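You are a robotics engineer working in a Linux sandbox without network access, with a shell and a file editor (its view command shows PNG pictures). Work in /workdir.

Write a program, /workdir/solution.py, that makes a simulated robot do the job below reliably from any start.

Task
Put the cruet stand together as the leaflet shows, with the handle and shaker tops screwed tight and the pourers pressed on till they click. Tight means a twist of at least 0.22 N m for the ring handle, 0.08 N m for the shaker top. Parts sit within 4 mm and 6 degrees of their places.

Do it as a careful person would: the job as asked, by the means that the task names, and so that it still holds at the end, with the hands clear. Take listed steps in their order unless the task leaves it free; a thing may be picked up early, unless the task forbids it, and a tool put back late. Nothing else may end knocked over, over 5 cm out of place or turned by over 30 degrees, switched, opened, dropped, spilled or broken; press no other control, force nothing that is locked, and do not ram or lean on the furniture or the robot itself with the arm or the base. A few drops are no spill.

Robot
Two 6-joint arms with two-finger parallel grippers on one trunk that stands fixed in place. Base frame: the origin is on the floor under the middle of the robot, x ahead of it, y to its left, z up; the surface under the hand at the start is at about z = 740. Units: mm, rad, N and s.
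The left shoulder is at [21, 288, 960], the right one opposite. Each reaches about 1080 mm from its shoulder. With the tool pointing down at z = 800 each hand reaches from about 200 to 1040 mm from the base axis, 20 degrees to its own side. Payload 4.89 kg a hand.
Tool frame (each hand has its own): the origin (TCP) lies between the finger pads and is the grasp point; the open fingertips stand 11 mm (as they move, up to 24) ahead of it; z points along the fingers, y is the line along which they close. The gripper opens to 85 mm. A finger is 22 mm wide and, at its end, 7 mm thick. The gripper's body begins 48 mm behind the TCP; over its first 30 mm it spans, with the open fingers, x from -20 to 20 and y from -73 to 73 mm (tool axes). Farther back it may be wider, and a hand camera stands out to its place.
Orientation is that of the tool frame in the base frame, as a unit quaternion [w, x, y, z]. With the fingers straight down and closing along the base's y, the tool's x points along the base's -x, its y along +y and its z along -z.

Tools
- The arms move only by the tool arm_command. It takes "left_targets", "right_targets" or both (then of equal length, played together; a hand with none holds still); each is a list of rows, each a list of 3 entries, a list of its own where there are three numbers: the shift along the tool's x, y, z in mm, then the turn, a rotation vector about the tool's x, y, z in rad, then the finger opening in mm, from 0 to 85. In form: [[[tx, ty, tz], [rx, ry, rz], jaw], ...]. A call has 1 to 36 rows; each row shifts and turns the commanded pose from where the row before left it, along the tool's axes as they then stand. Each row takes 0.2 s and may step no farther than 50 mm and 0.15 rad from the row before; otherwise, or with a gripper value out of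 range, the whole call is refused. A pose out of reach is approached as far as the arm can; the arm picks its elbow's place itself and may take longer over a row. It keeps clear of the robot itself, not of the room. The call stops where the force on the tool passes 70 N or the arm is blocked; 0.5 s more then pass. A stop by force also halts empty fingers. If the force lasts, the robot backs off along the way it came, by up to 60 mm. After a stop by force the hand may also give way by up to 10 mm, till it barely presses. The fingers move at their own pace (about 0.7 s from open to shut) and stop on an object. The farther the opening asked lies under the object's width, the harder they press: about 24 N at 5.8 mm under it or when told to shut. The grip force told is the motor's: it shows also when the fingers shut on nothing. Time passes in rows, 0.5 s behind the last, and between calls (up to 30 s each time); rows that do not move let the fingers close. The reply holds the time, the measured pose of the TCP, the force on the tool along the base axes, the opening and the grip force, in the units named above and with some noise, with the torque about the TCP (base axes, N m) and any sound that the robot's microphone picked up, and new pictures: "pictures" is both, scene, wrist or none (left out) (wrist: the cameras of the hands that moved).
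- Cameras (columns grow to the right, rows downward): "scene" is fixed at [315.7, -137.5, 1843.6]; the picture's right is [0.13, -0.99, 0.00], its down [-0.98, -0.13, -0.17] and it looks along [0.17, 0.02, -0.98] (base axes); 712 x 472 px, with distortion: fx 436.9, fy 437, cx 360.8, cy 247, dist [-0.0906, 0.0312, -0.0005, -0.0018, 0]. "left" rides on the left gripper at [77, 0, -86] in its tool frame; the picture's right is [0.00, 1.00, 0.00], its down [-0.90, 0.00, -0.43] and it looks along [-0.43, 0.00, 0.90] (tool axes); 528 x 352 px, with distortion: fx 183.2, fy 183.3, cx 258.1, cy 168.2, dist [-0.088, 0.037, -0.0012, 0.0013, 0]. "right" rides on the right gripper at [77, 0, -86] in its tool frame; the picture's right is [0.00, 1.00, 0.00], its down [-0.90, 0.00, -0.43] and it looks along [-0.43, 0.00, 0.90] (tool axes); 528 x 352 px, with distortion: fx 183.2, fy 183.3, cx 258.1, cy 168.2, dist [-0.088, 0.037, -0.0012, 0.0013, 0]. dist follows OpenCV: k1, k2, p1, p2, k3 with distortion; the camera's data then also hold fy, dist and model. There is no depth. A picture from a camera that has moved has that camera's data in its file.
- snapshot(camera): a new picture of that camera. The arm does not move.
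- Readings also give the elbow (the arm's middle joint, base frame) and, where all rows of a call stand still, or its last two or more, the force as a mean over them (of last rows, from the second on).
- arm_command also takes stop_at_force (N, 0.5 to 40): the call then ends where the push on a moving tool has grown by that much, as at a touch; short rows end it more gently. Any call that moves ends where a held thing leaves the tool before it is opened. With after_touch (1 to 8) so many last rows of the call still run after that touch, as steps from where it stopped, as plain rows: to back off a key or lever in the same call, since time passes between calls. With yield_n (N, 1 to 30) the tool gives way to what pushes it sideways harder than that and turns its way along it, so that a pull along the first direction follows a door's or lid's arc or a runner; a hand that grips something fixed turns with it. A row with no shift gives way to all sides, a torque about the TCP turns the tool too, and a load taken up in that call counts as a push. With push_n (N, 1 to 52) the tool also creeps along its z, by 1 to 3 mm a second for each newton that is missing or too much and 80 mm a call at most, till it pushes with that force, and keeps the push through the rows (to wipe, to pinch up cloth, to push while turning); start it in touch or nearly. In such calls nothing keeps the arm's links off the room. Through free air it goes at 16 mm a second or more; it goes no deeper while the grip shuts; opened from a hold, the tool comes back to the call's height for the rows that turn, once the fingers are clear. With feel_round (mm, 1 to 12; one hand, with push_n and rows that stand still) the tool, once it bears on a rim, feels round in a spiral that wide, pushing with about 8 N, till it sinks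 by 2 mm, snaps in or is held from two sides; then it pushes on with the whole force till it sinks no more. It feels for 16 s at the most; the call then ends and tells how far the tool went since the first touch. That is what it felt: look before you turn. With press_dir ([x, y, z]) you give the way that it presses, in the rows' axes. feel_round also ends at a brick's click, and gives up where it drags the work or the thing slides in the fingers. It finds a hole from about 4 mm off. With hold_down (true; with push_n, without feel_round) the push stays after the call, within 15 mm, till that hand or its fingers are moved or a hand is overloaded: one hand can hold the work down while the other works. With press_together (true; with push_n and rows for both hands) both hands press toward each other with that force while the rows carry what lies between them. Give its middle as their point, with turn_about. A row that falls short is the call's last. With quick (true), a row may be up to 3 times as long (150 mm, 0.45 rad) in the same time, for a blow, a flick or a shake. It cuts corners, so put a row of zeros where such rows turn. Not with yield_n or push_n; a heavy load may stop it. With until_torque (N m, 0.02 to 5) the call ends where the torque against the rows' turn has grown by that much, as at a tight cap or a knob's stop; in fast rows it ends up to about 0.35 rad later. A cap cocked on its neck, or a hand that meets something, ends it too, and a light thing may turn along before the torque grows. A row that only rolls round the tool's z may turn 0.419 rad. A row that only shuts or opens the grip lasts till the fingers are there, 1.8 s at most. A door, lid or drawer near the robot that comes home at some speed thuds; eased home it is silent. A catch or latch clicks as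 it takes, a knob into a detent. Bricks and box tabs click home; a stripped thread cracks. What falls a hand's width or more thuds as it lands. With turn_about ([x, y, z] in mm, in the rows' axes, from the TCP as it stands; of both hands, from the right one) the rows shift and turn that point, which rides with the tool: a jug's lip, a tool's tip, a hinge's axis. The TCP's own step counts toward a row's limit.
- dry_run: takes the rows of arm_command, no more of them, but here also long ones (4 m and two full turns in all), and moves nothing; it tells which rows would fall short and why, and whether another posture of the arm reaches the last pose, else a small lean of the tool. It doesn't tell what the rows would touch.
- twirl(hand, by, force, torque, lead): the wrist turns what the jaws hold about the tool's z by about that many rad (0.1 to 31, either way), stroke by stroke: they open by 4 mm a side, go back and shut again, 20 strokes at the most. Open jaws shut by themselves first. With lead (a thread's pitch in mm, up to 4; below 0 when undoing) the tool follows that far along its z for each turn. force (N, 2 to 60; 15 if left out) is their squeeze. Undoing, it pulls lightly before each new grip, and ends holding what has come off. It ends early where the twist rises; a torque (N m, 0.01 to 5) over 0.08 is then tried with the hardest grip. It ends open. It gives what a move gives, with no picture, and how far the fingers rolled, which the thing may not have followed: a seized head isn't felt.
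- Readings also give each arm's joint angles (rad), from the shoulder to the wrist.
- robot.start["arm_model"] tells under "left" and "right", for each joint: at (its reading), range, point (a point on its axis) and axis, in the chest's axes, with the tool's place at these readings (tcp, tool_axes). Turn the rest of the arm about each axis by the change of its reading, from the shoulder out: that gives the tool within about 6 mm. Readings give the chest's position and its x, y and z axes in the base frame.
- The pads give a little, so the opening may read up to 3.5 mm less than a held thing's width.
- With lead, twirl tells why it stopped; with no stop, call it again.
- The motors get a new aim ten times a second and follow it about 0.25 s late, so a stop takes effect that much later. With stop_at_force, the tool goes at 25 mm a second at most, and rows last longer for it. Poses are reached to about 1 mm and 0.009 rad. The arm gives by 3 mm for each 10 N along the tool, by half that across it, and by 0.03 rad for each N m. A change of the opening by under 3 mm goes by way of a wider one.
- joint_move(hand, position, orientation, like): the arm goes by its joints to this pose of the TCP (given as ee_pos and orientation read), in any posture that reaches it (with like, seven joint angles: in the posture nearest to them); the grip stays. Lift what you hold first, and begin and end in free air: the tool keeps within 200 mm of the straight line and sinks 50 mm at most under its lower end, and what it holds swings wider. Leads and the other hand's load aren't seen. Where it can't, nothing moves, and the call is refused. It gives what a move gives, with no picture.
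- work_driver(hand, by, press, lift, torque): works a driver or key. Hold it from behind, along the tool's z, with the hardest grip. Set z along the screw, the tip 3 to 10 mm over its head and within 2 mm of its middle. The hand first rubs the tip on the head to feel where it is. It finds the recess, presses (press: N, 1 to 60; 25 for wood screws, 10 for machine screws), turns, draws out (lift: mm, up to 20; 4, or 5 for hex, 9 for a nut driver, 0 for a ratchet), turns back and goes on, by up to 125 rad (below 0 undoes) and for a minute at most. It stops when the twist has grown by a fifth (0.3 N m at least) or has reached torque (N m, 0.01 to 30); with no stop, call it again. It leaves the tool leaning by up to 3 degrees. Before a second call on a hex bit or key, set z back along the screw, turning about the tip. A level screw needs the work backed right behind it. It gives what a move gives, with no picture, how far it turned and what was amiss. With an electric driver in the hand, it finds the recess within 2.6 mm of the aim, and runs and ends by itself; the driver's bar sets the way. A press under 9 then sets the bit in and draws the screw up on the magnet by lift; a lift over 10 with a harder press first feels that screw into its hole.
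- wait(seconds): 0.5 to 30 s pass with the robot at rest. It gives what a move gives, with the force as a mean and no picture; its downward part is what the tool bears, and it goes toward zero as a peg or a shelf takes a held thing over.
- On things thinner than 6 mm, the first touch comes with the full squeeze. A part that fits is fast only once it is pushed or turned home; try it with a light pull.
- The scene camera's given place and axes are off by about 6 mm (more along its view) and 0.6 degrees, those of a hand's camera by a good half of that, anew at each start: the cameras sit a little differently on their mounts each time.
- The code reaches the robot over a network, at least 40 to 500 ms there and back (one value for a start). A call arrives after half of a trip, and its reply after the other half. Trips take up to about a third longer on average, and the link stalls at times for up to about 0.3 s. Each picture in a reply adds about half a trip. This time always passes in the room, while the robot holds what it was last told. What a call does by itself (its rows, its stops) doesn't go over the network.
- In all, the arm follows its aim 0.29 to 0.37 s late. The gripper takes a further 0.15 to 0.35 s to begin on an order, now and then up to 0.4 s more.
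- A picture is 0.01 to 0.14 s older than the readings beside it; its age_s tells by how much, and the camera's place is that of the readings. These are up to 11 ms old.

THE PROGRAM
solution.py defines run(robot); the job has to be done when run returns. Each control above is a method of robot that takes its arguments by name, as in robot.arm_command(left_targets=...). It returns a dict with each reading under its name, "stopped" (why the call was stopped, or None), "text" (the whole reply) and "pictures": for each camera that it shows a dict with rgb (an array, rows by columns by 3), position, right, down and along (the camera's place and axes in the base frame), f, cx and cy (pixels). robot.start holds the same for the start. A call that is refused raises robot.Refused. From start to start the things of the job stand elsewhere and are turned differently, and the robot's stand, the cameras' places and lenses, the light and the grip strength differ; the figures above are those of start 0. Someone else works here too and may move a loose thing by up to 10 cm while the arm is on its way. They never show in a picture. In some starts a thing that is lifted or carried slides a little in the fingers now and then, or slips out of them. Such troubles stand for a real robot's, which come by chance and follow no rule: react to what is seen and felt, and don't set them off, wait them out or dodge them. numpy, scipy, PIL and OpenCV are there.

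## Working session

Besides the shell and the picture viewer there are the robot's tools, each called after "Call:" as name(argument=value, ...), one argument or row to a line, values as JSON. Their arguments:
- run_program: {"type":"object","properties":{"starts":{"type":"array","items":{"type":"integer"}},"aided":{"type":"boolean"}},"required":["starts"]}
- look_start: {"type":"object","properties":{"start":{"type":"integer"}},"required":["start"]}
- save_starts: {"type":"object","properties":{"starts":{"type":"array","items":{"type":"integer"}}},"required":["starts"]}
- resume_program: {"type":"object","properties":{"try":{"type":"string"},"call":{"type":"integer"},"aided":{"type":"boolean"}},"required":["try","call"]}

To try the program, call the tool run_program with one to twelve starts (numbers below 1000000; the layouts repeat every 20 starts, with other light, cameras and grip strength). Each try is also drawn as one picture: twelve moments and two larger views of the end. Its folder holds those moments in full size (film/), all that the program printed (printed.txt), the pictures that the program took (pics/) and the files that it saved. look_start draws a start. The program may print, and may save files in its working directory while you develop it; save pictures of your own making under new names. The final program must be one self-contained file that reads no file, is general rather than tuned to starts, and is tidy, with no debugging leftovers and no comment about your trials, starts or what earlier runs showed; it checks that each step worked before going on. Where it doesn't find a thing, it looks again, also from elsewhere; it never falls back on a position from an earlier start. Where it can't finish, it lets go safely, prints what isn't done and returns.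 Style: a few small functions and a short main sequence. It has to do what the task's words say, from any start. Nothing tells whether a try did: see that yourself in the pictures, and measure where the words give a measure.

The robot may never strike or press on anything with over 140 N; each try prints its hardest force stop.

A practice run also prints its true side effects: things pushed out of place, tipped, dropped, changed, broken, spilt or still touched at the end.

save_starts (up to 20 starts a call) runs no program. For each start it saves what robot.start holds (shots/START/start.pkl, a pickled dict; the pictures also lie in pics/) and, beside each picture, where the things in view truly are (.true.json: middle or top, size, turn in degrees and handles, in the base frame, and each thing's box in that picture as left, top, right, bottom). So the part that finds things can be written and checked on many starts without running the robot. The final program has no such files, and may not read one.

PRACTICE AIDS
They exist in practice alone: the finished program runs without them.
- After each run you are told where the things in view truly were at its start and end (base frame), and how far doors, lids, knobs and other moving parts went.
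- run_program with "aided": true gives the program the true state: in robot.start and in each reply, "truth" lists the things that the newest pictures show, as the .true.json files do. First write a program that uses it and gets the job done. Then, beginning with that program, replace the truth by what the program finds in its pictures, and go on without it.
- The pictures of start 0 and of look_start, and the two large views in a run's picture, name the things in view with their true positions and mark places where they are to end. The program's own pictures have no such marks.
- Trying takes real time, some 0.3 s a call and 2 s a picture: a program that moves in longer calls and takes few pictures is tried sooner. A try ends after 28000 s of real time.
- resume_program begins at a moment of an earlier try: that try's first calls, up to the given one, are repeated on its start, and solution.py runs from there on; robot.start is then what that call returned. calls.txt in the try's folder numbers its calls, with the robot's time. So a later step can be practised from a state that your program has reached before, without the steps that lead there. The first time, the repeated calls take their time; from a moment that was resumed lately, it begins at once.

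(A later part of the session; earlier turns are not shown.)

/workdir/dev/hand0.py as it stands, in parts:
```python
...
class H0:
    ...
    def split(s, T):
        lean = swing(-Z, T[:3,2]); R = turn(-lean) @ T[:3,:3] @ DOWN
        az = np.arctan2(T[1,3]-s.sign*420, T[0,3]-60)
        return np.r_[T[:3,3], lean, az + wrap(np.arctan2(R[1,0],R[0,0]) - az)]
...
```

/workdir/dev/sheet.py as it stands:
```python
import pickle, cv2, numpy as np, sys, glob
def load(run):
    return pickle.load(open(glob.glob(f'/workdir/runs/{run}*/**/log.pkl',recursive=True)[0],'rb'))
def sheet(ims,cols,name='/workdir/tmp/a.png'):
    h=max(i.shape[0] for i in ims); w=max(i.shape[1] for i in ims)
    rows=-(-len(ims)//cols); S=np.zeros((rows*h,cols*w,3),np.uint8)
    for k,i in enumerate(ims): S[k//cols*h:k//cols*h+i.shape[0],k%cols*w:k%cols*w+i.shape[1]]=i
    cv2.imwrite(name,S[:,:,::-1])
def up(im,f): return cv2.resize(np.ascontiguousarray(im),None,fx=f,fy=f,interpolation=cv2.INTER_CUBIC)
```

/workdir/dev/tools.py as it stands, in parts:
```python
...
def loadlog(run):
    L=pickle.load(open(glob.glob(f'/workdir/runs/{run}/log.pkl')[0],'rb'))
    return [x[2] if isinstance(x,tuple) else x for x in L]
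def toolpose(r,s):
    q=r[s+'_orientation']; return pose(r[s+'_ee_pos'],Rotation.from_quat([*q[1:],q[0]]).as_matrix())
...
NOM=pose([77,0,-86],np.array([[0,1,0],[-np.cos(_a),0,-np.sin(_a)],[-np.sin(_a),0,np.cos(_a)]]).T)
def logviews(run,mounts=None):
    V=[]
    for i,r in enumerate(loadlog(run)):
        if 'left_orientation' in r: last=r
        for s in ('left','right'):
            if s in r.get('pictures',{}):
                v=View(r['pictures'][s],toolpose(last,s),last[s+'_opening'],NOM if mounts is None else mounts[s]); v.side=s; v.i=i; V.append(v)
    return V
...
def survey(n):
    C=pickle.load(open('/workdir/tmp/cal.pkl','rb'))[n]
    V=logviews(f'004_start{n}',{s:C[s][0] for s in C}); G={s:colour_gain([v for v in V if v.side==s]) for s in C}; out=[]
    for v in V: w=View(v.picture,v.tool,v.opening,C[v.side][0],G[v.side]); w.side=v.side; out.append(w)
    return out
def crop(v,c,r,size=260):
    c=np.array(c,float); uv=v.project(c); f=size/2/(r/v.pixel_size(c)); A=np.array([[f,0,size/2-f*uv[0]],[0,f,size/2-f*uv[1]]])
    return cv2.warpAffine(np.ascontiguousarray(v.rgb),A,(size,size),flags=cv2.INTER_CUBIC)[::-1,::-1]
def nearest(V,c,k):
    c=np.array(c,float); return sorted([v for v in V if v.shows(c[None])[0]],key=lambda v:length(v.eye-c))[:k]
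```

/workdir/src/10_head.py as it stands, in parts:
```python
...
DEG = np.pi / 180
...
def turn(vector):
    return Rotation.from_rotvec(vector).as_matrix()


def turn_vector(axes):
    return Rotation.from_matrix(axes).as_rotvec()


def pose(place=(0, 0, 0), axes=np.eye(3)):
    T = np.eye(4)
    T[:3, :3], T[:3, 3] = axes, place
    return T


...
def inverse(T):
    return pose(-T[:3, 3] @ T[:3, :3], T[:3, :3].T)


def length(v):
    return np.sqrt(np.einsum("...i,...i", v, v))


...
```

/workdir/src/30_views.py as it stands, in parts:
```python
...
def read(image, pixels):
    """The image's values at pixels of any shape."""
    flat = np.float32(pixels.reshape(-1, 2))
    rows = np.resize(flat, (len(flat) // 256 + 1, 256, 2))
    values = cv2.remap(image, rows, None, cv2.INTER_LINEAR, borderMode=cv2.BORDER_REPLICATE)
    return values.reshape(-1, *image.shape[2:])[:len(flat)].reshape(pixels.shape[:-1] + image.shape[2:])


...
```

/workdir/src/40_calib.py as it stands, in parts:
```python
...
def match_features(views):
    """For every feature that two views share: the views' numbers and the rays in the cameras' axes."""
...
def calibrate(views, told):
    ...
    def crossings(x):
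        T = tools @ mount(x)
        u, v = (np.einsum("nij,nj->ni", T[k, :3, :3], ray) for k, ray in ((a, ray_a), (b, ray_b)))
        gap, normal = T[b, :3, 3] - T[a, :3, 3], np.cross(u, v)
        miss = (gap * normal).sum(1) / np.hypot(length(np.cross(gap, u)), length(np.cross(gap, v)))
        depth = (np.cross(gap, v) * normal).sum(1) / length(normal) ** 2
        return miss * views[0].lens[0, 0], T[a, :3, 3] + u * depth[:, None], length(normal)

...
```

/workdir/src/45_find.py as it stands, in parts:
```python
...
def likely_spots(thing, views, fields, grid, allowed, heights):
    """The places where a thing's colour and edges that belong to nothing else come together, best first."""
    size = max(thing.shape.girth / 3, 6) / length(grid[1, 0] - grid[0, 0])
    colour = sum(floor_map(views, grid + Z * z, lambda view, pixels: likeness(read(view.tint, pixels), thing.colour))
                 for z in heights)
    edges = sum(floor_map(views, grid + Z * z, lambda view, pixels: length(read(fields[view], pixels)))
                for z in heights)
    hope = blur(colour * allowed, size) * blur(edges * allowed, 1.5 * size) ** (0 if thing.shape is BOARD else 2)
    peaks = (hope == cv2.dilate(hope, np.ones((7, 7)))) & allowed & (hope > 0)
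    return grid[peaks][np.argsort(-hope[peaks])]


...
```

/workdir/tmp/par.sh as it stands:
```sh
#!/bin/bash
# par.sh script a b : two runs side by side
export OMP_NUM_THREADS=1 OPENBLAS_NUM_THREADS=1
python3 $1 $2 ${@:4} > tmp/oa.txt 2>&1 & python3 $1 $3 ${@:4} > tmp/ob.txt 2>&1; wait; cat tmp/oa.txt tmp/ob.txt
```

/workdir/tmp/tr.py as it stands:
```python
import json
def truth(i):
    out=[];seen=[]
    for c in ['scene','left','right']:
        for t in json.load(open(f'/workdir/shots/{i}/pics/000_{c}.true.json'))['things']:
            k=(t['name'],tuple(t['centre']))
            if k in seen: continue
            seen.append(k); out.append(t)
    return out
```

```bash
cd /workdir; sed -i 's/\*\* (0 if thing.shape is BOARD else 2)/** (0 if thing.shape in (BOARD, BASE) else 2)/' src/45_find.py
python3 - <<'E'
exec(open('dev/tools.py').read())
ims=[crop(v,(885,-273,750),70,240) for v in nearest(survey(9),(885,-273,750),4)]+[crop(v,(611,-140,750),60,240) for v in nearest(survey(18),(611,-140,750),4)]
sheet(ims,4)
E
OMP_NUM_THREADS=1 python3 -m cProfile -s tottime tmp/f1.py 0 | head -32 | cut -c1-150
```

```text
start 0 [ 250. -565. 1035.  625.] [834.58  38.91 740.  ]
base 0.96/0.74 17s | board 1.09/0.85 6s | board 1.02/0.80 7s | gallery 0.98/0.66 30s | green 1.01/0.73 3s | red 1.13/0.67 3s | pot 1.40/0.63 2s | line
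  !! top 0.83 e0.42 c0.85 [ 161.67 -100.83   -0.86] 9 [ 692.67 -349.83  755.14] 9
coaster 0.94/0.90 2s | coaster 0.93/0.93 3s |          12422206 function calls (12305226 primitive calls) in 139.979 seconds

   Ordered by: internal time

   ncalls  tottime  percall  cumtime  percall filename:lineno(function)
    44423   19.797    0.000   27.615    0.001 30_views.py:56(project)
    15625   12.142    0.001   19.708    0.001 20_shapes.py:30(distance)
   117691    8.286    0.000    8.286    0.000 {built-in method numpy._core._multiarray_umath.c_einsum}
    89057    6.661    0.000    6.661    0.000 10_head.py:50(apply)
     1627    5.807    0.004   73.193    0.045 45_find.py:30(scan)
     6326    5.404    0.001   68.760    0.011 30_views.py:106(seen_edges)
   104851    5.361    0.000    5.361    0.000 _methods.py:98(_clip)
    25011    5.300    0.000    5.300    0.000 {remap}
     6326    3.945    0.001   22.638    0.004 20_shapes.py:89(edges)
   133269    3.474    0.000    5.826    0.000 30_views.py:58(<genexpr>)
    59570    3.348    0.000   10.646    0.000 numeric.py:1556(cross)
   130580    3.325    0.000    3.325    0.000 {method 'reduce' of 'numpy.ufunc' objects}
     6379    2.959    0.000    8.682    0.001 20_shapes.py:171(clearance)
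   357618    2.584    0.000    3.818    0.000 numeric.py:1420(normalize_axis_tuple)
     5117    2.581    0.001    4.039    0.001 20_shapes.py:66(distance)
       83    2.489    0.030   17.789    0.214 40_calib.py:97(floor_map)
     1337    2.404    0.002    2.404    0.002 {GaussianBlur}
    60790    2.285    0.000    2.468    0.000 shape_base.py:380(stack)
     1079    2.276    0.002    2.930    0.003 30_views.py:28(likeness)
    32713    2.174    0.000    2.908    0.000 _index_tricks_impl.py:344(__getitem__)
   117691    2.141    0.000   10.994    0.000 10_head.py:58(length)
   178710    1.838    0.000    6.479    0.000 numeric.py:1482(moveaxis)
    25011    1.740    0.000    2.321    0.000 fromnumeric.py:1533(resize)
```

View /workdir/tmp/a.png

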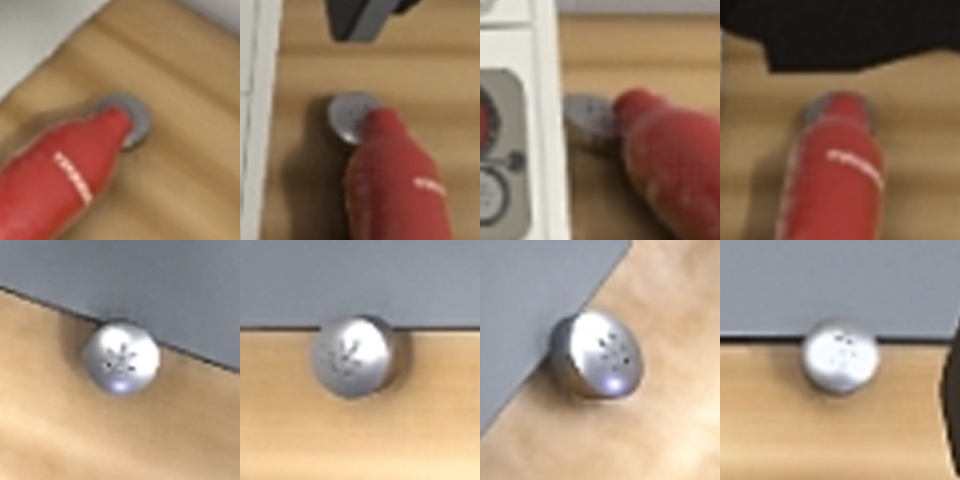

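```bash
cd /workdir; cat dev/ex7.py dev/ex8.py dev/ex9.py dev/ex10.py dev/ex12.py | cut -c1-220; grep -h "stroke\|turn\|push" runs/012_start0/printed.txt | cut -c1-130 | head -40
```

```text
def run(robot):
    L,R=H0(robot,'left'),H0(robot,'right')
    L.move(tool([480,400,1150])); R.move(tool([600,-150,1100]),jaw=44)
    G=tool([0,0,0],-90,64.5); G[:3,3]=np.array([600,90,1200])-G[:3,:3]@[77,0,-86]
    L.move(G); L.settle(G)
    for yaw in (0,90,-90,45):
        R.move(tool([600,-150,1100],yaw)); R.settle(tool([600,-150,1100],yaw)); robot.snapshot(camera='left')
    R.move(tool([420,-400,1080])); L.move(tool([480,300,1150]))
    rod=np.array([633.6,-6.3,893])
    L.jaw=44
    for x,y in [(-72,0),(-64,0),(-58,0),(-52,0),(-44,0),(-36,0),(-28,0),(-50,14),(-50,20),(-50,26),(-50,-14),(-50,-20),(-50,-26),(-37,37),(-37,-37),(-30,30),(30,30),(37,37),(28,0),(36,0),(44,0),(52,0),(52,14),(52,22),(62
        T=tool(rod,0); T=shifted(T,-T[:3,:3]@[x,y,0])
        L.move(shifted(T,Z*10)); L.settle(shifted(T,-Z*40))
        r=L.move(shifted(T,-Z*106),step=2.5,stop_at_force=4)
        print((x,y),'touch at' if r['stopped'] else 'free', (inverse(L.T)@[*rod,1])[:3])
        L.move(shifted(T,Z*40))
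def down_to(H,G,force=4):
    for k in range(3):
        r=H.lower(G,force,1.5)
        if not r['stopped']: break
        H.still(3); H.say(' rest')
def run(robot):
    L,R=H0(robot,'left'),H0(robot,'right')
    R.move(tool([420,-400,1080]))
    for n in ('c1','c2'):
        P=fetch(L,n,53,3.2,depth=3,gap=12); L.lower(shifted(P,-Z*3)); L.drop(49,120); tell(L.r,'coaster')
    u=unit(np.array([52,BACK_Y-POT_Y,0])); c=np.array([0,POT_Y,0])+u*36.3
    grip=grip_at(pose(c+Z*6.5,np.c_[np.cross(u,Z),u,Z])@spin(np.pi),34,-12,3)
    P=seat('gallery')@grip; print(gaps(P,46,[W['base']],np.arange(0,150,5.)).min())
    L.pick(W['gallery'].T@grip,34); tell(L.r,'gallery')
    L.over(P,1010,112)
    for z in (60,15,-3): down_to(L,shifted(P,Z*z))
    L.drop(34,160); tell(L.r,'gallery','base'); W['gallery'].T=seat('gallery')
    P=fetch(L,'stem',18,62,gap=103)
    for z in (50,-3): down_to(L,shifted(P,Z*z))
    L.drop(18,100); tell(L.r,'stem','base')
    g=grip_at(pose(Z*7),24,0,5)
    L.pick(W['handle'].T@spin(np.pi)@g,24,gap=70)
    P=tool(at(0,BACK_Y,153)+Z*g[2,3],110); L.over(P,1000,8); L.say('over')
    L.lower(shifted(P,-Z*14),3,.7); L.still(3,pictures='wrist'); L.say('touch'); tell(L.r,'handle','stem')
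    for k in range(7):
        r=L.call([[[0,0,0],[0,0,.15],0]]*5,push_n=5,until_torque=.3); L.say('turn')
        if r['stopped']: break
    print(r['text'])
    L.still(3,pictures='wrist'); tell(L.r,'handle','stem','base')
def run(robot):
    L,R=H0(robot,'left'),H0(robot,'right')
    L.still(jaw=58); yaw=np.degrees(L.split(L.T)[6]); print(yaw)
    G=tool([633.8,-6.3,883.3+22+24.2],yaw+180); L.move(G); L.settle(G); L.still(jaw=0); L.still(2); L.say('regrip')
    L.call([[[0,0,0],[0,0,.1],0]]*20,until_torque=.3,pictures='wrist'); L.say('turn'); tell(L.r,'handle')
    for k in range(45):
        L.call([[[0,0,0],[0,0,.05],0]]); m=[L.moment[2]]
        for j in range(2): L.still(1); m.append(L.moment[2])
        print(k,'yaw %.1f'%np.degrees(L.split(L.T)[6]),np.array(m),L.opening,L.grip,L.force,L.moment[:2],*[l for l in L.r['text'].split('\n') if not l.startswith(('left','right','time','chest'))])
        if k%5==4: L.still(1,pictures='wrist'); tell(L.r,'handle','base')
        if np.mean(m)>.75: break
    L.drop(30,100); tell(L.r,'handle','stem','base')
def run(robot):
    L,R=H0(robot,'left'),H0(robot,'right')
    placed('c1','c2','gallery','stem')
    L.up(1080); L.move(tool([420,400,1080]))
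    T=(0,-8,-15,8,15)
    P=fetch(R,'pot',42,39,T,6,45); down_to(R,shifted(P,-Z*3)); R.drop(40,150); tell(R.r,'pot')
    P=fetch(R,'liner',33,52,T,5,58); down_to(R,shifted(P,-Z*5)); R.drop(33,150); tell(R.r,'pot')
    P=fetch(R,'lid',14,18,(0,),5,20); down_to(R,shifted(P,-Z*8)); R.drop(14,150); tell(R.r,'pot')
    P=fetch(R,'salt',34,42,T,8,45); down_to(R,shifted(P,-Z*3)); R.drop(34,150); tell(R.r,'salt')
    P=fetch(R,'top',35,2,(0,),5,18); R.lower(shifted(P,-Z*3),3,.7); R.still(3,pictures='wrist'); R.say('touch'); tell(R.r,'salt','top')
def extra(r): print('     ',*[l for l in r['text'].split('\n') if not l.startswith(('left','right','time','chest'))])
def run(robot):
    L,R=H0(robot,'left'),H0(robot,'right')
    placed('c1','c2','gallery','stem','pot','liner','lid','salt','top')
    R.up(1080)
    G=tool([0,0,0],0,10); G[:3,3]=np.array([692,-350,760])-G[:3,:3]@(np.array([77,0,-86])+150*np.array([-.43,0,.9])); R.move(tool([690,-350,1080])); R.move(G,pictures='wrist')
    T=(0,-8,-15,8,15)
    P=fetch(R,'green',46,42,T,8,35); down_to(R,shifted(P,-Z*3)); R.drop(44,170); tell(R.r,'green')
    P=fetch(R,'red',46,42,T,8,35); down_to(R,shifted(P,-Z*3)); R.drop(44,170); tell(R.r,'red')
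    P=fetch(R,'gp',27,2,(0,),5,20); R.lower(shifted(P,-Z*3),3,.7); R.still(3,pictures='wrist'); R.say('touch'); tell(R.r,'green')
    for f in (4,8,12,15,18):
        r=R.still(6,push_n=f,pictures='wrist'); R.say('push %d'%f); extra(r); tell(r,'green pourer')
    R.drop(27,60); tell(R.r,'green')
```

```bash
cd /workdir; cut -c1-125 runs/017_start0/printed.txt | head -50; python3 - <<'E'
exec(open('dev/tools.py').read())
L=pickle.load(open('runs/017_start0/log.pkl','rb'))
print(L[6][1].keys(), L[6][2]['text'][:1500])
E
```

```text
== green
   chose [ 11.38  45.   -15.  ] body 12.272264959329728
   chose [ 25.   0. -15.] body 25.0
grip       #16 t=782 [ 887.3 -265.8  803.2] F [-0.8 -0.4  0.1] M [ 0.   -0.02  0.05] open 46.0 grip 23.7
lifted     #18 t=785 [ 887.4 -265.6  843.6] F [ 0.  -0.4 -0.8] M [0.02 0.   0.  ] open 46.0 grip 23.6
lowered    #25 t=800 [631.7  48.2 832.6] F [ 1.2 -0.9  0.7] M [ 0.   -0.01  0.  ] open 45.3 grip 22.5
 rest      #26 t=802 [631.5  48.3 832.8] F [ 3.3 -1.4  0.8] M [-0.08 -0.09  0.02] open 45.3 grip 22.8
lowered    #27 t=803 [631.5  48.3 832.5] F [ 2.2 -0.5  6.2] M [-0.01  0.04 -0.02] open 45.3 grip 22.7
left       #30 t=808 [ 630.1   48.8 1000. ] F [ 0.   0.5 -1. ] M [0.01 0.02 0.05] open 56.2 grip 0.1
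      truth green oil cruet [634.0, 46.0, 820.0] -76.0 0 [769.0, 871.0]
      truth green pourer [710.0, -76.0, 760.0] -115.0 0 [740.0, 780.0]
== red
   chose [ 13.95 180.   -15.  ] body 18.72818282743805
   chose [ 25.   0. -15.] body 25.0
grip       #43 t=829 [ 572.7 -168.   812.8] F [ 0.1  0.5 -0.3] M [-0.01 -0.02  0.  ] open 46.2 grip 23.6
lifted     #45 t=832 [ 572.1 -169.2  850.6] F [ 0.3 -0.7 -0.6] M [-0.02  0.04 -0.03] open 46.2 grip 23.7
lowered    #52 t=848 [633.5 -62.5 832.2] F [-0.4 -0.2  3.8] M [-0.02  0.01  0.  ] open 46.2 grip 24.0
left       #55 t=853 [ 633.2  -62.2 1000.4] F [0.4 0.2 1.7] M [0.01 0.01 0.03] open 56.3 grip 0.1
      truth red vinegar cruet [634.0, -58.0, 820.0] -72.0 0 [769.0, 871.0]
      truth red pourer [566.0, -408.0, 760.0] 43.0 0 [740.0, 780.0]
== gp
   chose [7.29 0.   0.  ] body 25.0
   chose [  4.15 135.     0.  ] body 6.458994697443369
grip       #68 t=872 [709.1 -76.7 765.8] F [0.  0.1 0.9] M [-0.04 -0.02  0.01] open 26.7 grip 23.4
lifted     #70 t=874 [710.1 -75.4 805.6] F [ 0.6 -0.3  0.4] M [0.01 0.02 0.04] open 26.7 grip 23.2
lowered    #77 t=894 [633.5  45.7 886.9] F [ 0.5  0.2 -1.7] M [ 0.04  0.02 -0.03] open 26.7 grip 24.1 heard: snap
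touch      #78 t=895 [633.6  45.7 887. ] F [-0.3 -0.9 -1.3] M [0.01 0.   0.02] open 26.7 grip 24.1
      truth green oil cruet [634.0, 45.0, 820.0] -76.0 0 [769.0, 871.0]
      truth green pourer [634.0, 46.0, 881.0] 20.0 0 [861.0, 901.0]
push 4     #79 t=897 [634.   46.  886.6] F [-1.  -0.2  3.9] M [-0.02  0.05 -0.02] open 26.7 grip 24.3
     
      truth green pourer [634.0, 46.0, 881.0] 20.0 0 [861.0, 901.0]
push 8     #80 t=899 [633.7  46.2 886.6] F [0.1 0.1 7.4] M [-0.05  0.03  0.  ] open 26.7 grip 24.1
     
      truth green pourer [634.0, 46.0, 881.0] 20.0 0 [861.0, 901.0]
push 12    #81 t=901 [634.   45.9 886.4] F [ 0.1  0.4 10.9] M [-0.02  0.02  0.  ] open 26.7 grip 23.8
     
      truth green pourer [634.0, 46.0, 881.0] 20.0 0 [861.0, 901.0]
push 15    #82 t=903 [634.1  45.9 885.2] F [ 0.  -0.1 14.5] M [0.02 0.   0.02] open 26.7 grip 23.6
     
      truth green pourer [634.0, 46.0, 881.0] 17.0 0 [861.0, 901.0]
push 18    #83 t=905 [634.5  46.  885. ] F [ 0.4  0.2 16.9] M [0.   0.03 0.01] open 26.4 grip 23.8
     
      truth green pourer [635.0, 46.0, 881.0] 17.0 0 [861.0, 901.0]
left       #86 t=909 [633.5  45.6 935.3] F [-0.2 -0.7 -1.3] M [0.02 0.03 0.04] open 39.8 grip 0.1
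      truth green oil cruet [635.0, 46.0, 820.0] -78.0 0 [769.0, 871.0]
      truth green pourer [635.0, 46.0, 881.0] 17.0 0 [861.0, 901.0]
real 150 s, cpu 9 s, 87 calls
dict_keys(['right_targets']) time: 769.0
left_ee_pos: [419.9, 398.3, 1083.1]
left_orientation: [-0.002, 0.003, 1.0, 0.002]
left_force: [-0.5, -0.4, 0.5]
left_moment: [0.0, 0.0, 0.0]
left_opening: 42.7
left_finger_force: 0.1
left_joint angles: [-0.318, -0.374, 0.0, 2.023, 1.646, 1.576, -0.321]
left_elbow: [-87.7, 364.9, 1355.5]
right_ee_pos: [887.6, -265.8, 883.4]
right_orientation: [0.128, 0.003, 0.992, 0.0]
right_force: [0.4, 0.1, 0.4]
right_moment: [0.0, 0.0, -0.02]
right_opening: 62.3
right_finger_force: 0.0
right_joint angles: [0.026, 0.829, 0.0, 1.148, 2.234, 1.58, 0.033]
right_elbow: [374.4, -401.9, 1247.4]
right joints allow a turn about the tool's z of: [2.967, -2.967]
chest position: [0.2, -0.1, 959.9]
chest axes: [[1.0, 0.0, 0.0], [0.0, 1.0, 0.0], [0.0, 0.0, 1.0]]
```

```bash
cd /workdir; for r in 013 015 016; do echo == $r; tail -32 runs/${r}_start0/solution.py | head -13 | cut -c1-200; done | tail -30; grep -v "^ *$" runs/013_start0/printed.txt | cut -c1-120 | head -24;  grep -v "^ *$" runs/016_start0/printed.txt | cut -c1-120 | sed -n 3,26p
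```

```text
        z=R.p[2]; R.still(jaw=44); G=tool([583.4,59.7,z],75); R.move(G); R.settle(G); R.still(jaw=0); R.still(2); R.say('regrip')

== 015
def rel(r):
    t={(x['name']):x for x in r['truth'] if 'shaker' in x['name'] and abs(x['centre'][1]-60)<20}
    a,b=t['shaker top'],t['white salt shaker']; print('     top',a['yaw'],'shaker',b['yaw'],'rel',(a['yaw']-b['yaw']+180)%360-180,a['centre'],a['tilt'])
def run(robot):
    L,R=H0(robot,'left'),H0(robot,'right')
    R.still(jaw=44); R.move(tool([584,60,870],75)); R.still(jaw=20); R.still(2); R.settle(tool([584,60,865],75))
    R.lower(tool([584,60,852],75),4,.7); R.still(1,pictures='wrist'); rel(R.r)
    for f in (20,30,40,50):
        R.still(4,push_n=f); R.say('push %d'%f)
        for k in range(3):
            r=R.call([[[0,0,0],[0,0,.05],20]]*6,push_n=f,pictures='wrist'); R.say('turn'); rel(r)
    R.move(shifted(R.T,Z*30),pictures='wrist'); rel(R.r)

== 016
    R.still(jaw=44); R.move(tool([*C,870],75)); R.still(jaw=W0); R.still(2); R.settle(tool([*C,865],75))
    R.lower(tool([*C,852],75),4,.7); R.still(1,pictures='wrist'); rel(R.r)
    def push(f,turn_by,n,**kw):
        e=R.T[:3,:3].T@np.r_[C-R.p[:2],0]; w=R.T[:3,:3].T@swing(R.T[:3,2],-Z)
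        return R.call([[[e[0],e[1],0],[w[0],w[1],0],W0]]+[[[0,0,0],[0,0,turn_by],W0]]*n,push_n=f,**kw)
    for f in (15,25,32,38,44):
        push(f,0,3); R.say('push %d'%f)
        if f<20: continue
        for k in range(3):
            r=push(f,.05,5,pictures='wrist'); R.say('turn'); rel(r)
        if R.opening>28: break
    R.move(shifted(R.T,Z*30),pictures='wrist'); rel(R.r)

[(-180, 12, True), (-165, 4, False), (-150, 5, False), (-135, 10, False), (-120, 15, True), (-105, 25, True), (-90, 16, 
turn       #1 t=592 [583.9  59.9 850.9] F [-0.9 -0.5  6.2] M [-0.05  0.06  0.01] open 34.4 grip 23.6
      truth white salt shaker [584.0, 60.0, 795.0] 4.0 0 [760.0, 830.0]
      truth shaker top [584.0, 60.0, 834.0] -16.0 0 [826.0, 841.0]
turn       #2 t=595 [584.   60.1 850.5] F [-1.5 -0.2  3.3] M [0.12 0.03 0.03] open 34.4 grip 23.3
      truth white salt shaker [584.0, 60.0, 795.0] 2.0 0 [760.0, 830.0]
      truth shaker top [584.0, 60.0, 833.0] -73.0 0 [826.0, 841.0]
regrip     #7 t=604 [583.4  59.7 850.9] F [ 0.  -0.2  0.3] M [ 0.01 -0.02 -0.01] open 34.2 grip 23.8
turn       #8 t=607 [583.4  60.1 850.4] F [-0.6  0.   4.2] M [0.1  0.07 0.01] open 34.2 grip 24.5
      truth white salt shaker [584.0, 60.0, 795.0] 0.0 0 [760.0, 830.0]
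      truth shaker top [584.0, 60.0, 833.0] -131.0 0 [825.0, 840.0]
turn       #9 t=610 [583.7  60.4 850. ] F [1.  0.3 3.9] M [ 0.01 -0.03 -0.02] open 34.2 grip 23.5
      truth white salt shaker [585.0, 60.0, 795.0] -6.0 0 [760.0, 830.0]
      truth shaker top [584.0, 60.0, 833.0] 172.0 0 [825.0, 840.0]
regrip     #17 t=622 [583.4  60.  850.4] F [0.6 0.3 0.6] M [0.04 0.01 0.  ] open 34.7 grip 23.6
turn       #18 t=624 [583.5  60.  849.8] F [-1.2 -1.2  4.6] M [0.07 0.11 0.04] open 34.7 grip 23.8
      truth white salt shaker [584.0, 60.0, 795.0] -10.0 1 [760.0, 830.0]
      truth shaker top [584.0, 60.0, 832.0] 115.0 1 [824.0, 840.0]
turn       #19 t=627 [583.8  60.6 849.1] F [-0.7 -0.3  4. ] M [ 0.1  -0.07  0.02] open 34.7 grip 24.1
      truth white salt shaker [584.0, 60.0, 795.0] -13.0 1 [760.0, 830.0]
      truth shaker top [584.0, 60.0, 832.0] 57.0 1 [824.0, 839.0]
regrip     #24 t=636 [583.4  59.5 849.1] F [0.  0.3 0.3] M [-0.01  0.    0.01] open 34.8 grip 24.2
turn       #25 t=639 [583.8  59.5 848.7] F [-0.8 -0.7  5.4] M [-0.02  0.05 -0.04] open 34.8 grip 24.2
      truth white salt shaker [584.0, 60.0, 795.0] -16.0 0 [760.0, 830.0]
push 15    #11 t=720 [584.   60.6 859.8] F [-0.4  1.2 14.9] M [-0.01  0.05 -0.01] open 23.2 grip 1.5
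push 25    #12 t=722 [584.2  60.7 859.6] F [-1.  -1.  23.5] M [0.01 0.17 0.02] open 23.2 grip 3.3
turn       #13 t=724 [584.2  60.  858.9] F [-0.3  0.  25.5] M [0.05 0.07 0.06] open 24.3 grip 5.8
     top -48.0 shaker 93.0 rel -141.0 [584.0, 60.0, 830.0] 0
turn       #14 t=726 [583.5  59.3 858.9] F [ 0.6 -0.4 24. ] M [0.03 0.03 0.02] open 24.3 grip 8.8
     top -54.0 shaker 91.0 rel -145.0 [584.0, 60.0, 830.0] 0
turn       #15 t=729 [583.9  59.5 859. ] F [-0.1 -0.8 26.2] M [ 0.01 -0.02  0.01] open 24.2 grip 7.7
     top -62.0 shaker 89.0 rel -151.0 [584.0, 60.0, 829.0] 0
push 32    #16 t=731 [583.6  59.7 858.9] F [ 0.8 -0.4 32.3] M [-0.01 -0.02 -0.01] open 24.2 grip 6.5
turn       #17 t=733 [584.2  60.1 858.8] F [ 0.6 -0.1 32.1] M [-0.05 -0.02  0.11] open 25.1 grip 9.5
     top -64.0 shaker 87.0 rel -151.0 [584.0, 60.0, 829.0] 0
turn       #18 t=735 [584.2  60.  858.8] F [ 1.1 -1.4 31.5] M [-0.08 -0.02  0.22] open 25.1 grip 8.6
     top -67.0 shaker 84.0 rel -151.0 [584.0, 60.0, 829.0] 0
turn       #19 t=737 [583.1  59.8 858.6] F [ 1.5 -0.3 30.7] M [-0.07 -0.05  0.1 ] open 25.2 grip 10.0
     top -71.0 shaker 80.0 rel -151.0 [584.0, 60.0, 829.0] 0
push 38    #20 t=738 [583.3  59.9 858.5] F [-0.6 -2.2 37.6] M [-0.07 -0.01  0.  ] open 25.2 grip 9.6
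turn       #21 t=740 [584.4  59.6 858.5] F [ 0.2 -2.1 38.1] M [-0.12  0.03  0.14] open 25.6 grip 10.4
     top -74.0 shaker 77.0 rel -151.0 [584.0, 60.0, 829.0] 0
turn       #22 t=743 [583.4  60.3 858.3] F [ 0.  -1.3 37.5] M [-0.03  0.01  0.06] open 25.6 grip 14.0
     top -77.0 shaker 74.0 rel -151.0 [584.0, 60.0, 829.0] 0
turn       #23 t=745 [583.7  60.1 858.5] F [ 0.3 -0.8 38.5] M [-0.01 -0.02  0.13] open 25.2 grip 11.2
     top -80.0 shaker 71.0 rel -151.0 [584.0, 60.0, 829.0] 0
push 44    #24 t=746 [583.6  59.8 858.3] F [ 0.   0.2 44.1] M [ 0.01 -0.01 -0.05] open 25.2 grip 10.7
turn       #25 t=748 [583.7  60.  858.2] F [-0.6 -0.7 46.2] M [0.   0.07 0.12] open 25.8 grip 11.9
```

```bash
cd /workdir; python3 - <<'E'
exec(open('dev/tools.py').read())
L=loadlog('004_start0')
for r in L[3:6]:
    for s,p in r['pictures'].items():
        print({k:v for k,v in p.items() if k!='rgb'}); print(r[s+'_orientation'],r[s+'_ee_pos'])
for s in ('left','right'):
    M=[inverse(toolpose(r,s))@pose(p['position'],np.c_[p['right'],p['down'],p['along']]) for r in L if s in r.get('pictures',{}) for p in [r['pictures'][s]]]
    print(np.std([m[:3,3] for m in M],0), np.std([turn_vector(NOM[:3,:3].T@m[:3,:3]) for m in M],0)*1000, np.mean([m[:3,3] for m in M],0),np.mean([turn_vector(NOM[:3,:3].T@m[:3,:3]) for m in M],0)*1000)
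print([(j['range']) for j in L[0]['arm_model']['right']['joints']] if 'joints' in L[0]['arm_model']['right'] else L[0]['arm_model']['right'])
E
grep -h "dry_run" -r dev/*.py | head -3 | cut -c1-250
```

```text
{'position': array([ 398.5,  459.8, 1063.2]), 'right': array([-0.,  1., -0.]), 'down': array([0.96, 0.  , 0.27]), 'along': array([ 0.27, -0.  , -0.96]), 'f': 183.2, 'cx': 258.1, 'cy': 168.2, 'fy': 183.3, 'dist': array([-0.09,  0.04, -0.  ,  0.  ,  0.  ]), 'model': 'radial', 'age_s': 0.039}
[-0.087, 0.0, 0.996, -0.002] [458.6, 460.7, 965.3]
{'position': array([ 398.8,  186.9, 1061.6]), 'right': array([-0.,  1.,  0.]), 'down': array([ 0.96, -0.  ,  0.27]), 'along': array([ 0.27,  0.  , -0.96]), 'f': 183.2, 'cx': 258.1, 'cy': 168.2, 'fy': 183.3, 'dist': array([-0.09,  0.04, -0.  ,  0.  ,  0.  ]), 'model': 'radial', 'age_s': 0.031}
[-0.087, 0.0, 0.996, 0.003] [459.3, 188.5, 963.9]
{'position': array([ 564.6,  211.3, 1063.6]), 'right': array([ 0.34,  0.94, -0.  ]), 'down': array([ 0.91, -0.33,  0.27]), 'along': array([ 0.25, -0.09, -0.96]), 'f': 183.2, 'cx': 258.1, 'cy': 168.2, 'fy': 183.3, 'dist': array([-0.09,  0.04, -0.  ,  0.  ,  0.  ]), 'model': 'radial', 'age_s': 0.029}
[-0.087, 0.174, 0.981, 0.014] [620.9, 190.9, 965.9]
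[0.35 0.33 0.19] [0.8  0.87 0.99] [ 76.43  -0.78 -85.72] [ 0.28  0.44 -0.15]
[0.24 0.12 0.1 ] [0.64 0.6  0.64] [ 76.78   0.49 -86.16] [ 0.07  0.38 -0.  ]
{'at': [-0.14504, -0.08011, 0.0, 1.96629, 1.88618, 1.5708, -0.14504], 'range': [[-2.96706, 2.96706], [-1.65806, 1.95477], [0.0, 0.0], [0.03491, 2.86234], [-1.15192, 4.76475], [-2.96706, 2.96706], [-3.05433, 3.05433]], 'point': [[60.0, -420.0, 0.0], [79.9, -283.5, 0.0], [79.9, -283.5, 0.0], [27.3, -408.2, 423.6], [396.1, -462.0, 302.0], [414.4, -336.3, 302.0], [513.4, -350.8, 202.0]], 'axis': [[0.0, 0.0, 1.0], [0.1445, 0.9895, 0.0], [0.0, 0.0, 0.0], [0.1445, 0.9895, 0.0], [-0.1445, -0.9895, 0.0], [-0.9895, 0.1445, 0.0], [0.0, 0.0, -1.0]], 'slides': [False, False, False, False, False, False, False], 'tcp': [513.4, -350.8, 60.0], 'tool_axes': [[-1.0, 0.0, 0.0], [0.0, 1.0, 0.0], [0.0, 0.0, -1.0]]}
```

```bash
cd /workdir; cat > tmp/c2.py <<'E'
exec(open('dev/tools.py').read())
L=loadlog('004_start0'); print(repr(L[3]['pictures']['left']['down'].tolist()))
for n in map(int,sys.argv[1].split(',')):
  for s in ('left','right'):
    vs=[v for v in logviews(f'004_start{n}') if v.side==s]; a,b,ra,rb=match_features(vs); out=[]
    A=np.array([v.tool for v in vs]); B=[]
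    for v in vs:
        p=v.picture; R=Rotation.from_matrix(np.c_[p['right'],p['down'],p['along']]).as_matrix(); B.append(pose(p['position'],R)@inverse(NOM))
    B=np.array(B); 
    Cc=np.array([pose((x[:3,3]+y[:3,3])/2,x[:3,:3]@turn(turn_vector(x[:3,:3].T@y[:3,:3])/2)) for x,y in zip(A,B)])
    for tools in (A,B,Cc):
        def miss(x):
            T=tools@(NOM@pose(x[:3],turn(x[3:]*DEG))); u,v=(np.einsum("nij,nj->ni",T[k,:3,:3],r) for k,r in ((a,ra),(b,rb)))
            gap,nm=T[b,:3,3]-T[a,:3,3],np.cross(u,v); return (gap*nm).sum(1)/np.hypot(length(np.cross(gap,u)),length(np.cross(gap,v)))*183
        x=np.zeros(6)
        for sc in (2,.7,.3): x=least_squares(lambda x:np.r_[np.arctan(miss(x)/sc)*sc/.2,x/np.repeat([4,.3],3)],x).x
        m=abs(miss(x)); out.append(np.median(m[m<1.5]))
    print(n,s,np.round(out,3).tolist())
E
tmp/par.sh tmp/c2.py 0,2 3,9
```

```text
[0.9638, 0.0017, 0.2665]
0 left [0.137, 0.129, 0.134]
0 right [0.14, 0.136, 0.132]
2 left [0.172, 0.167, 0.165]
2 right [0.168, 0.174, 0.159]
[0.9638, 0.0017, 0.2665]
3 left [0.147, 0.158, 0.146]
3 right [0.168, 0.177, 0.171]
9 left [0.162, 0.167, 0.167]
9 right [0.155, 0.144, 0.142]
```

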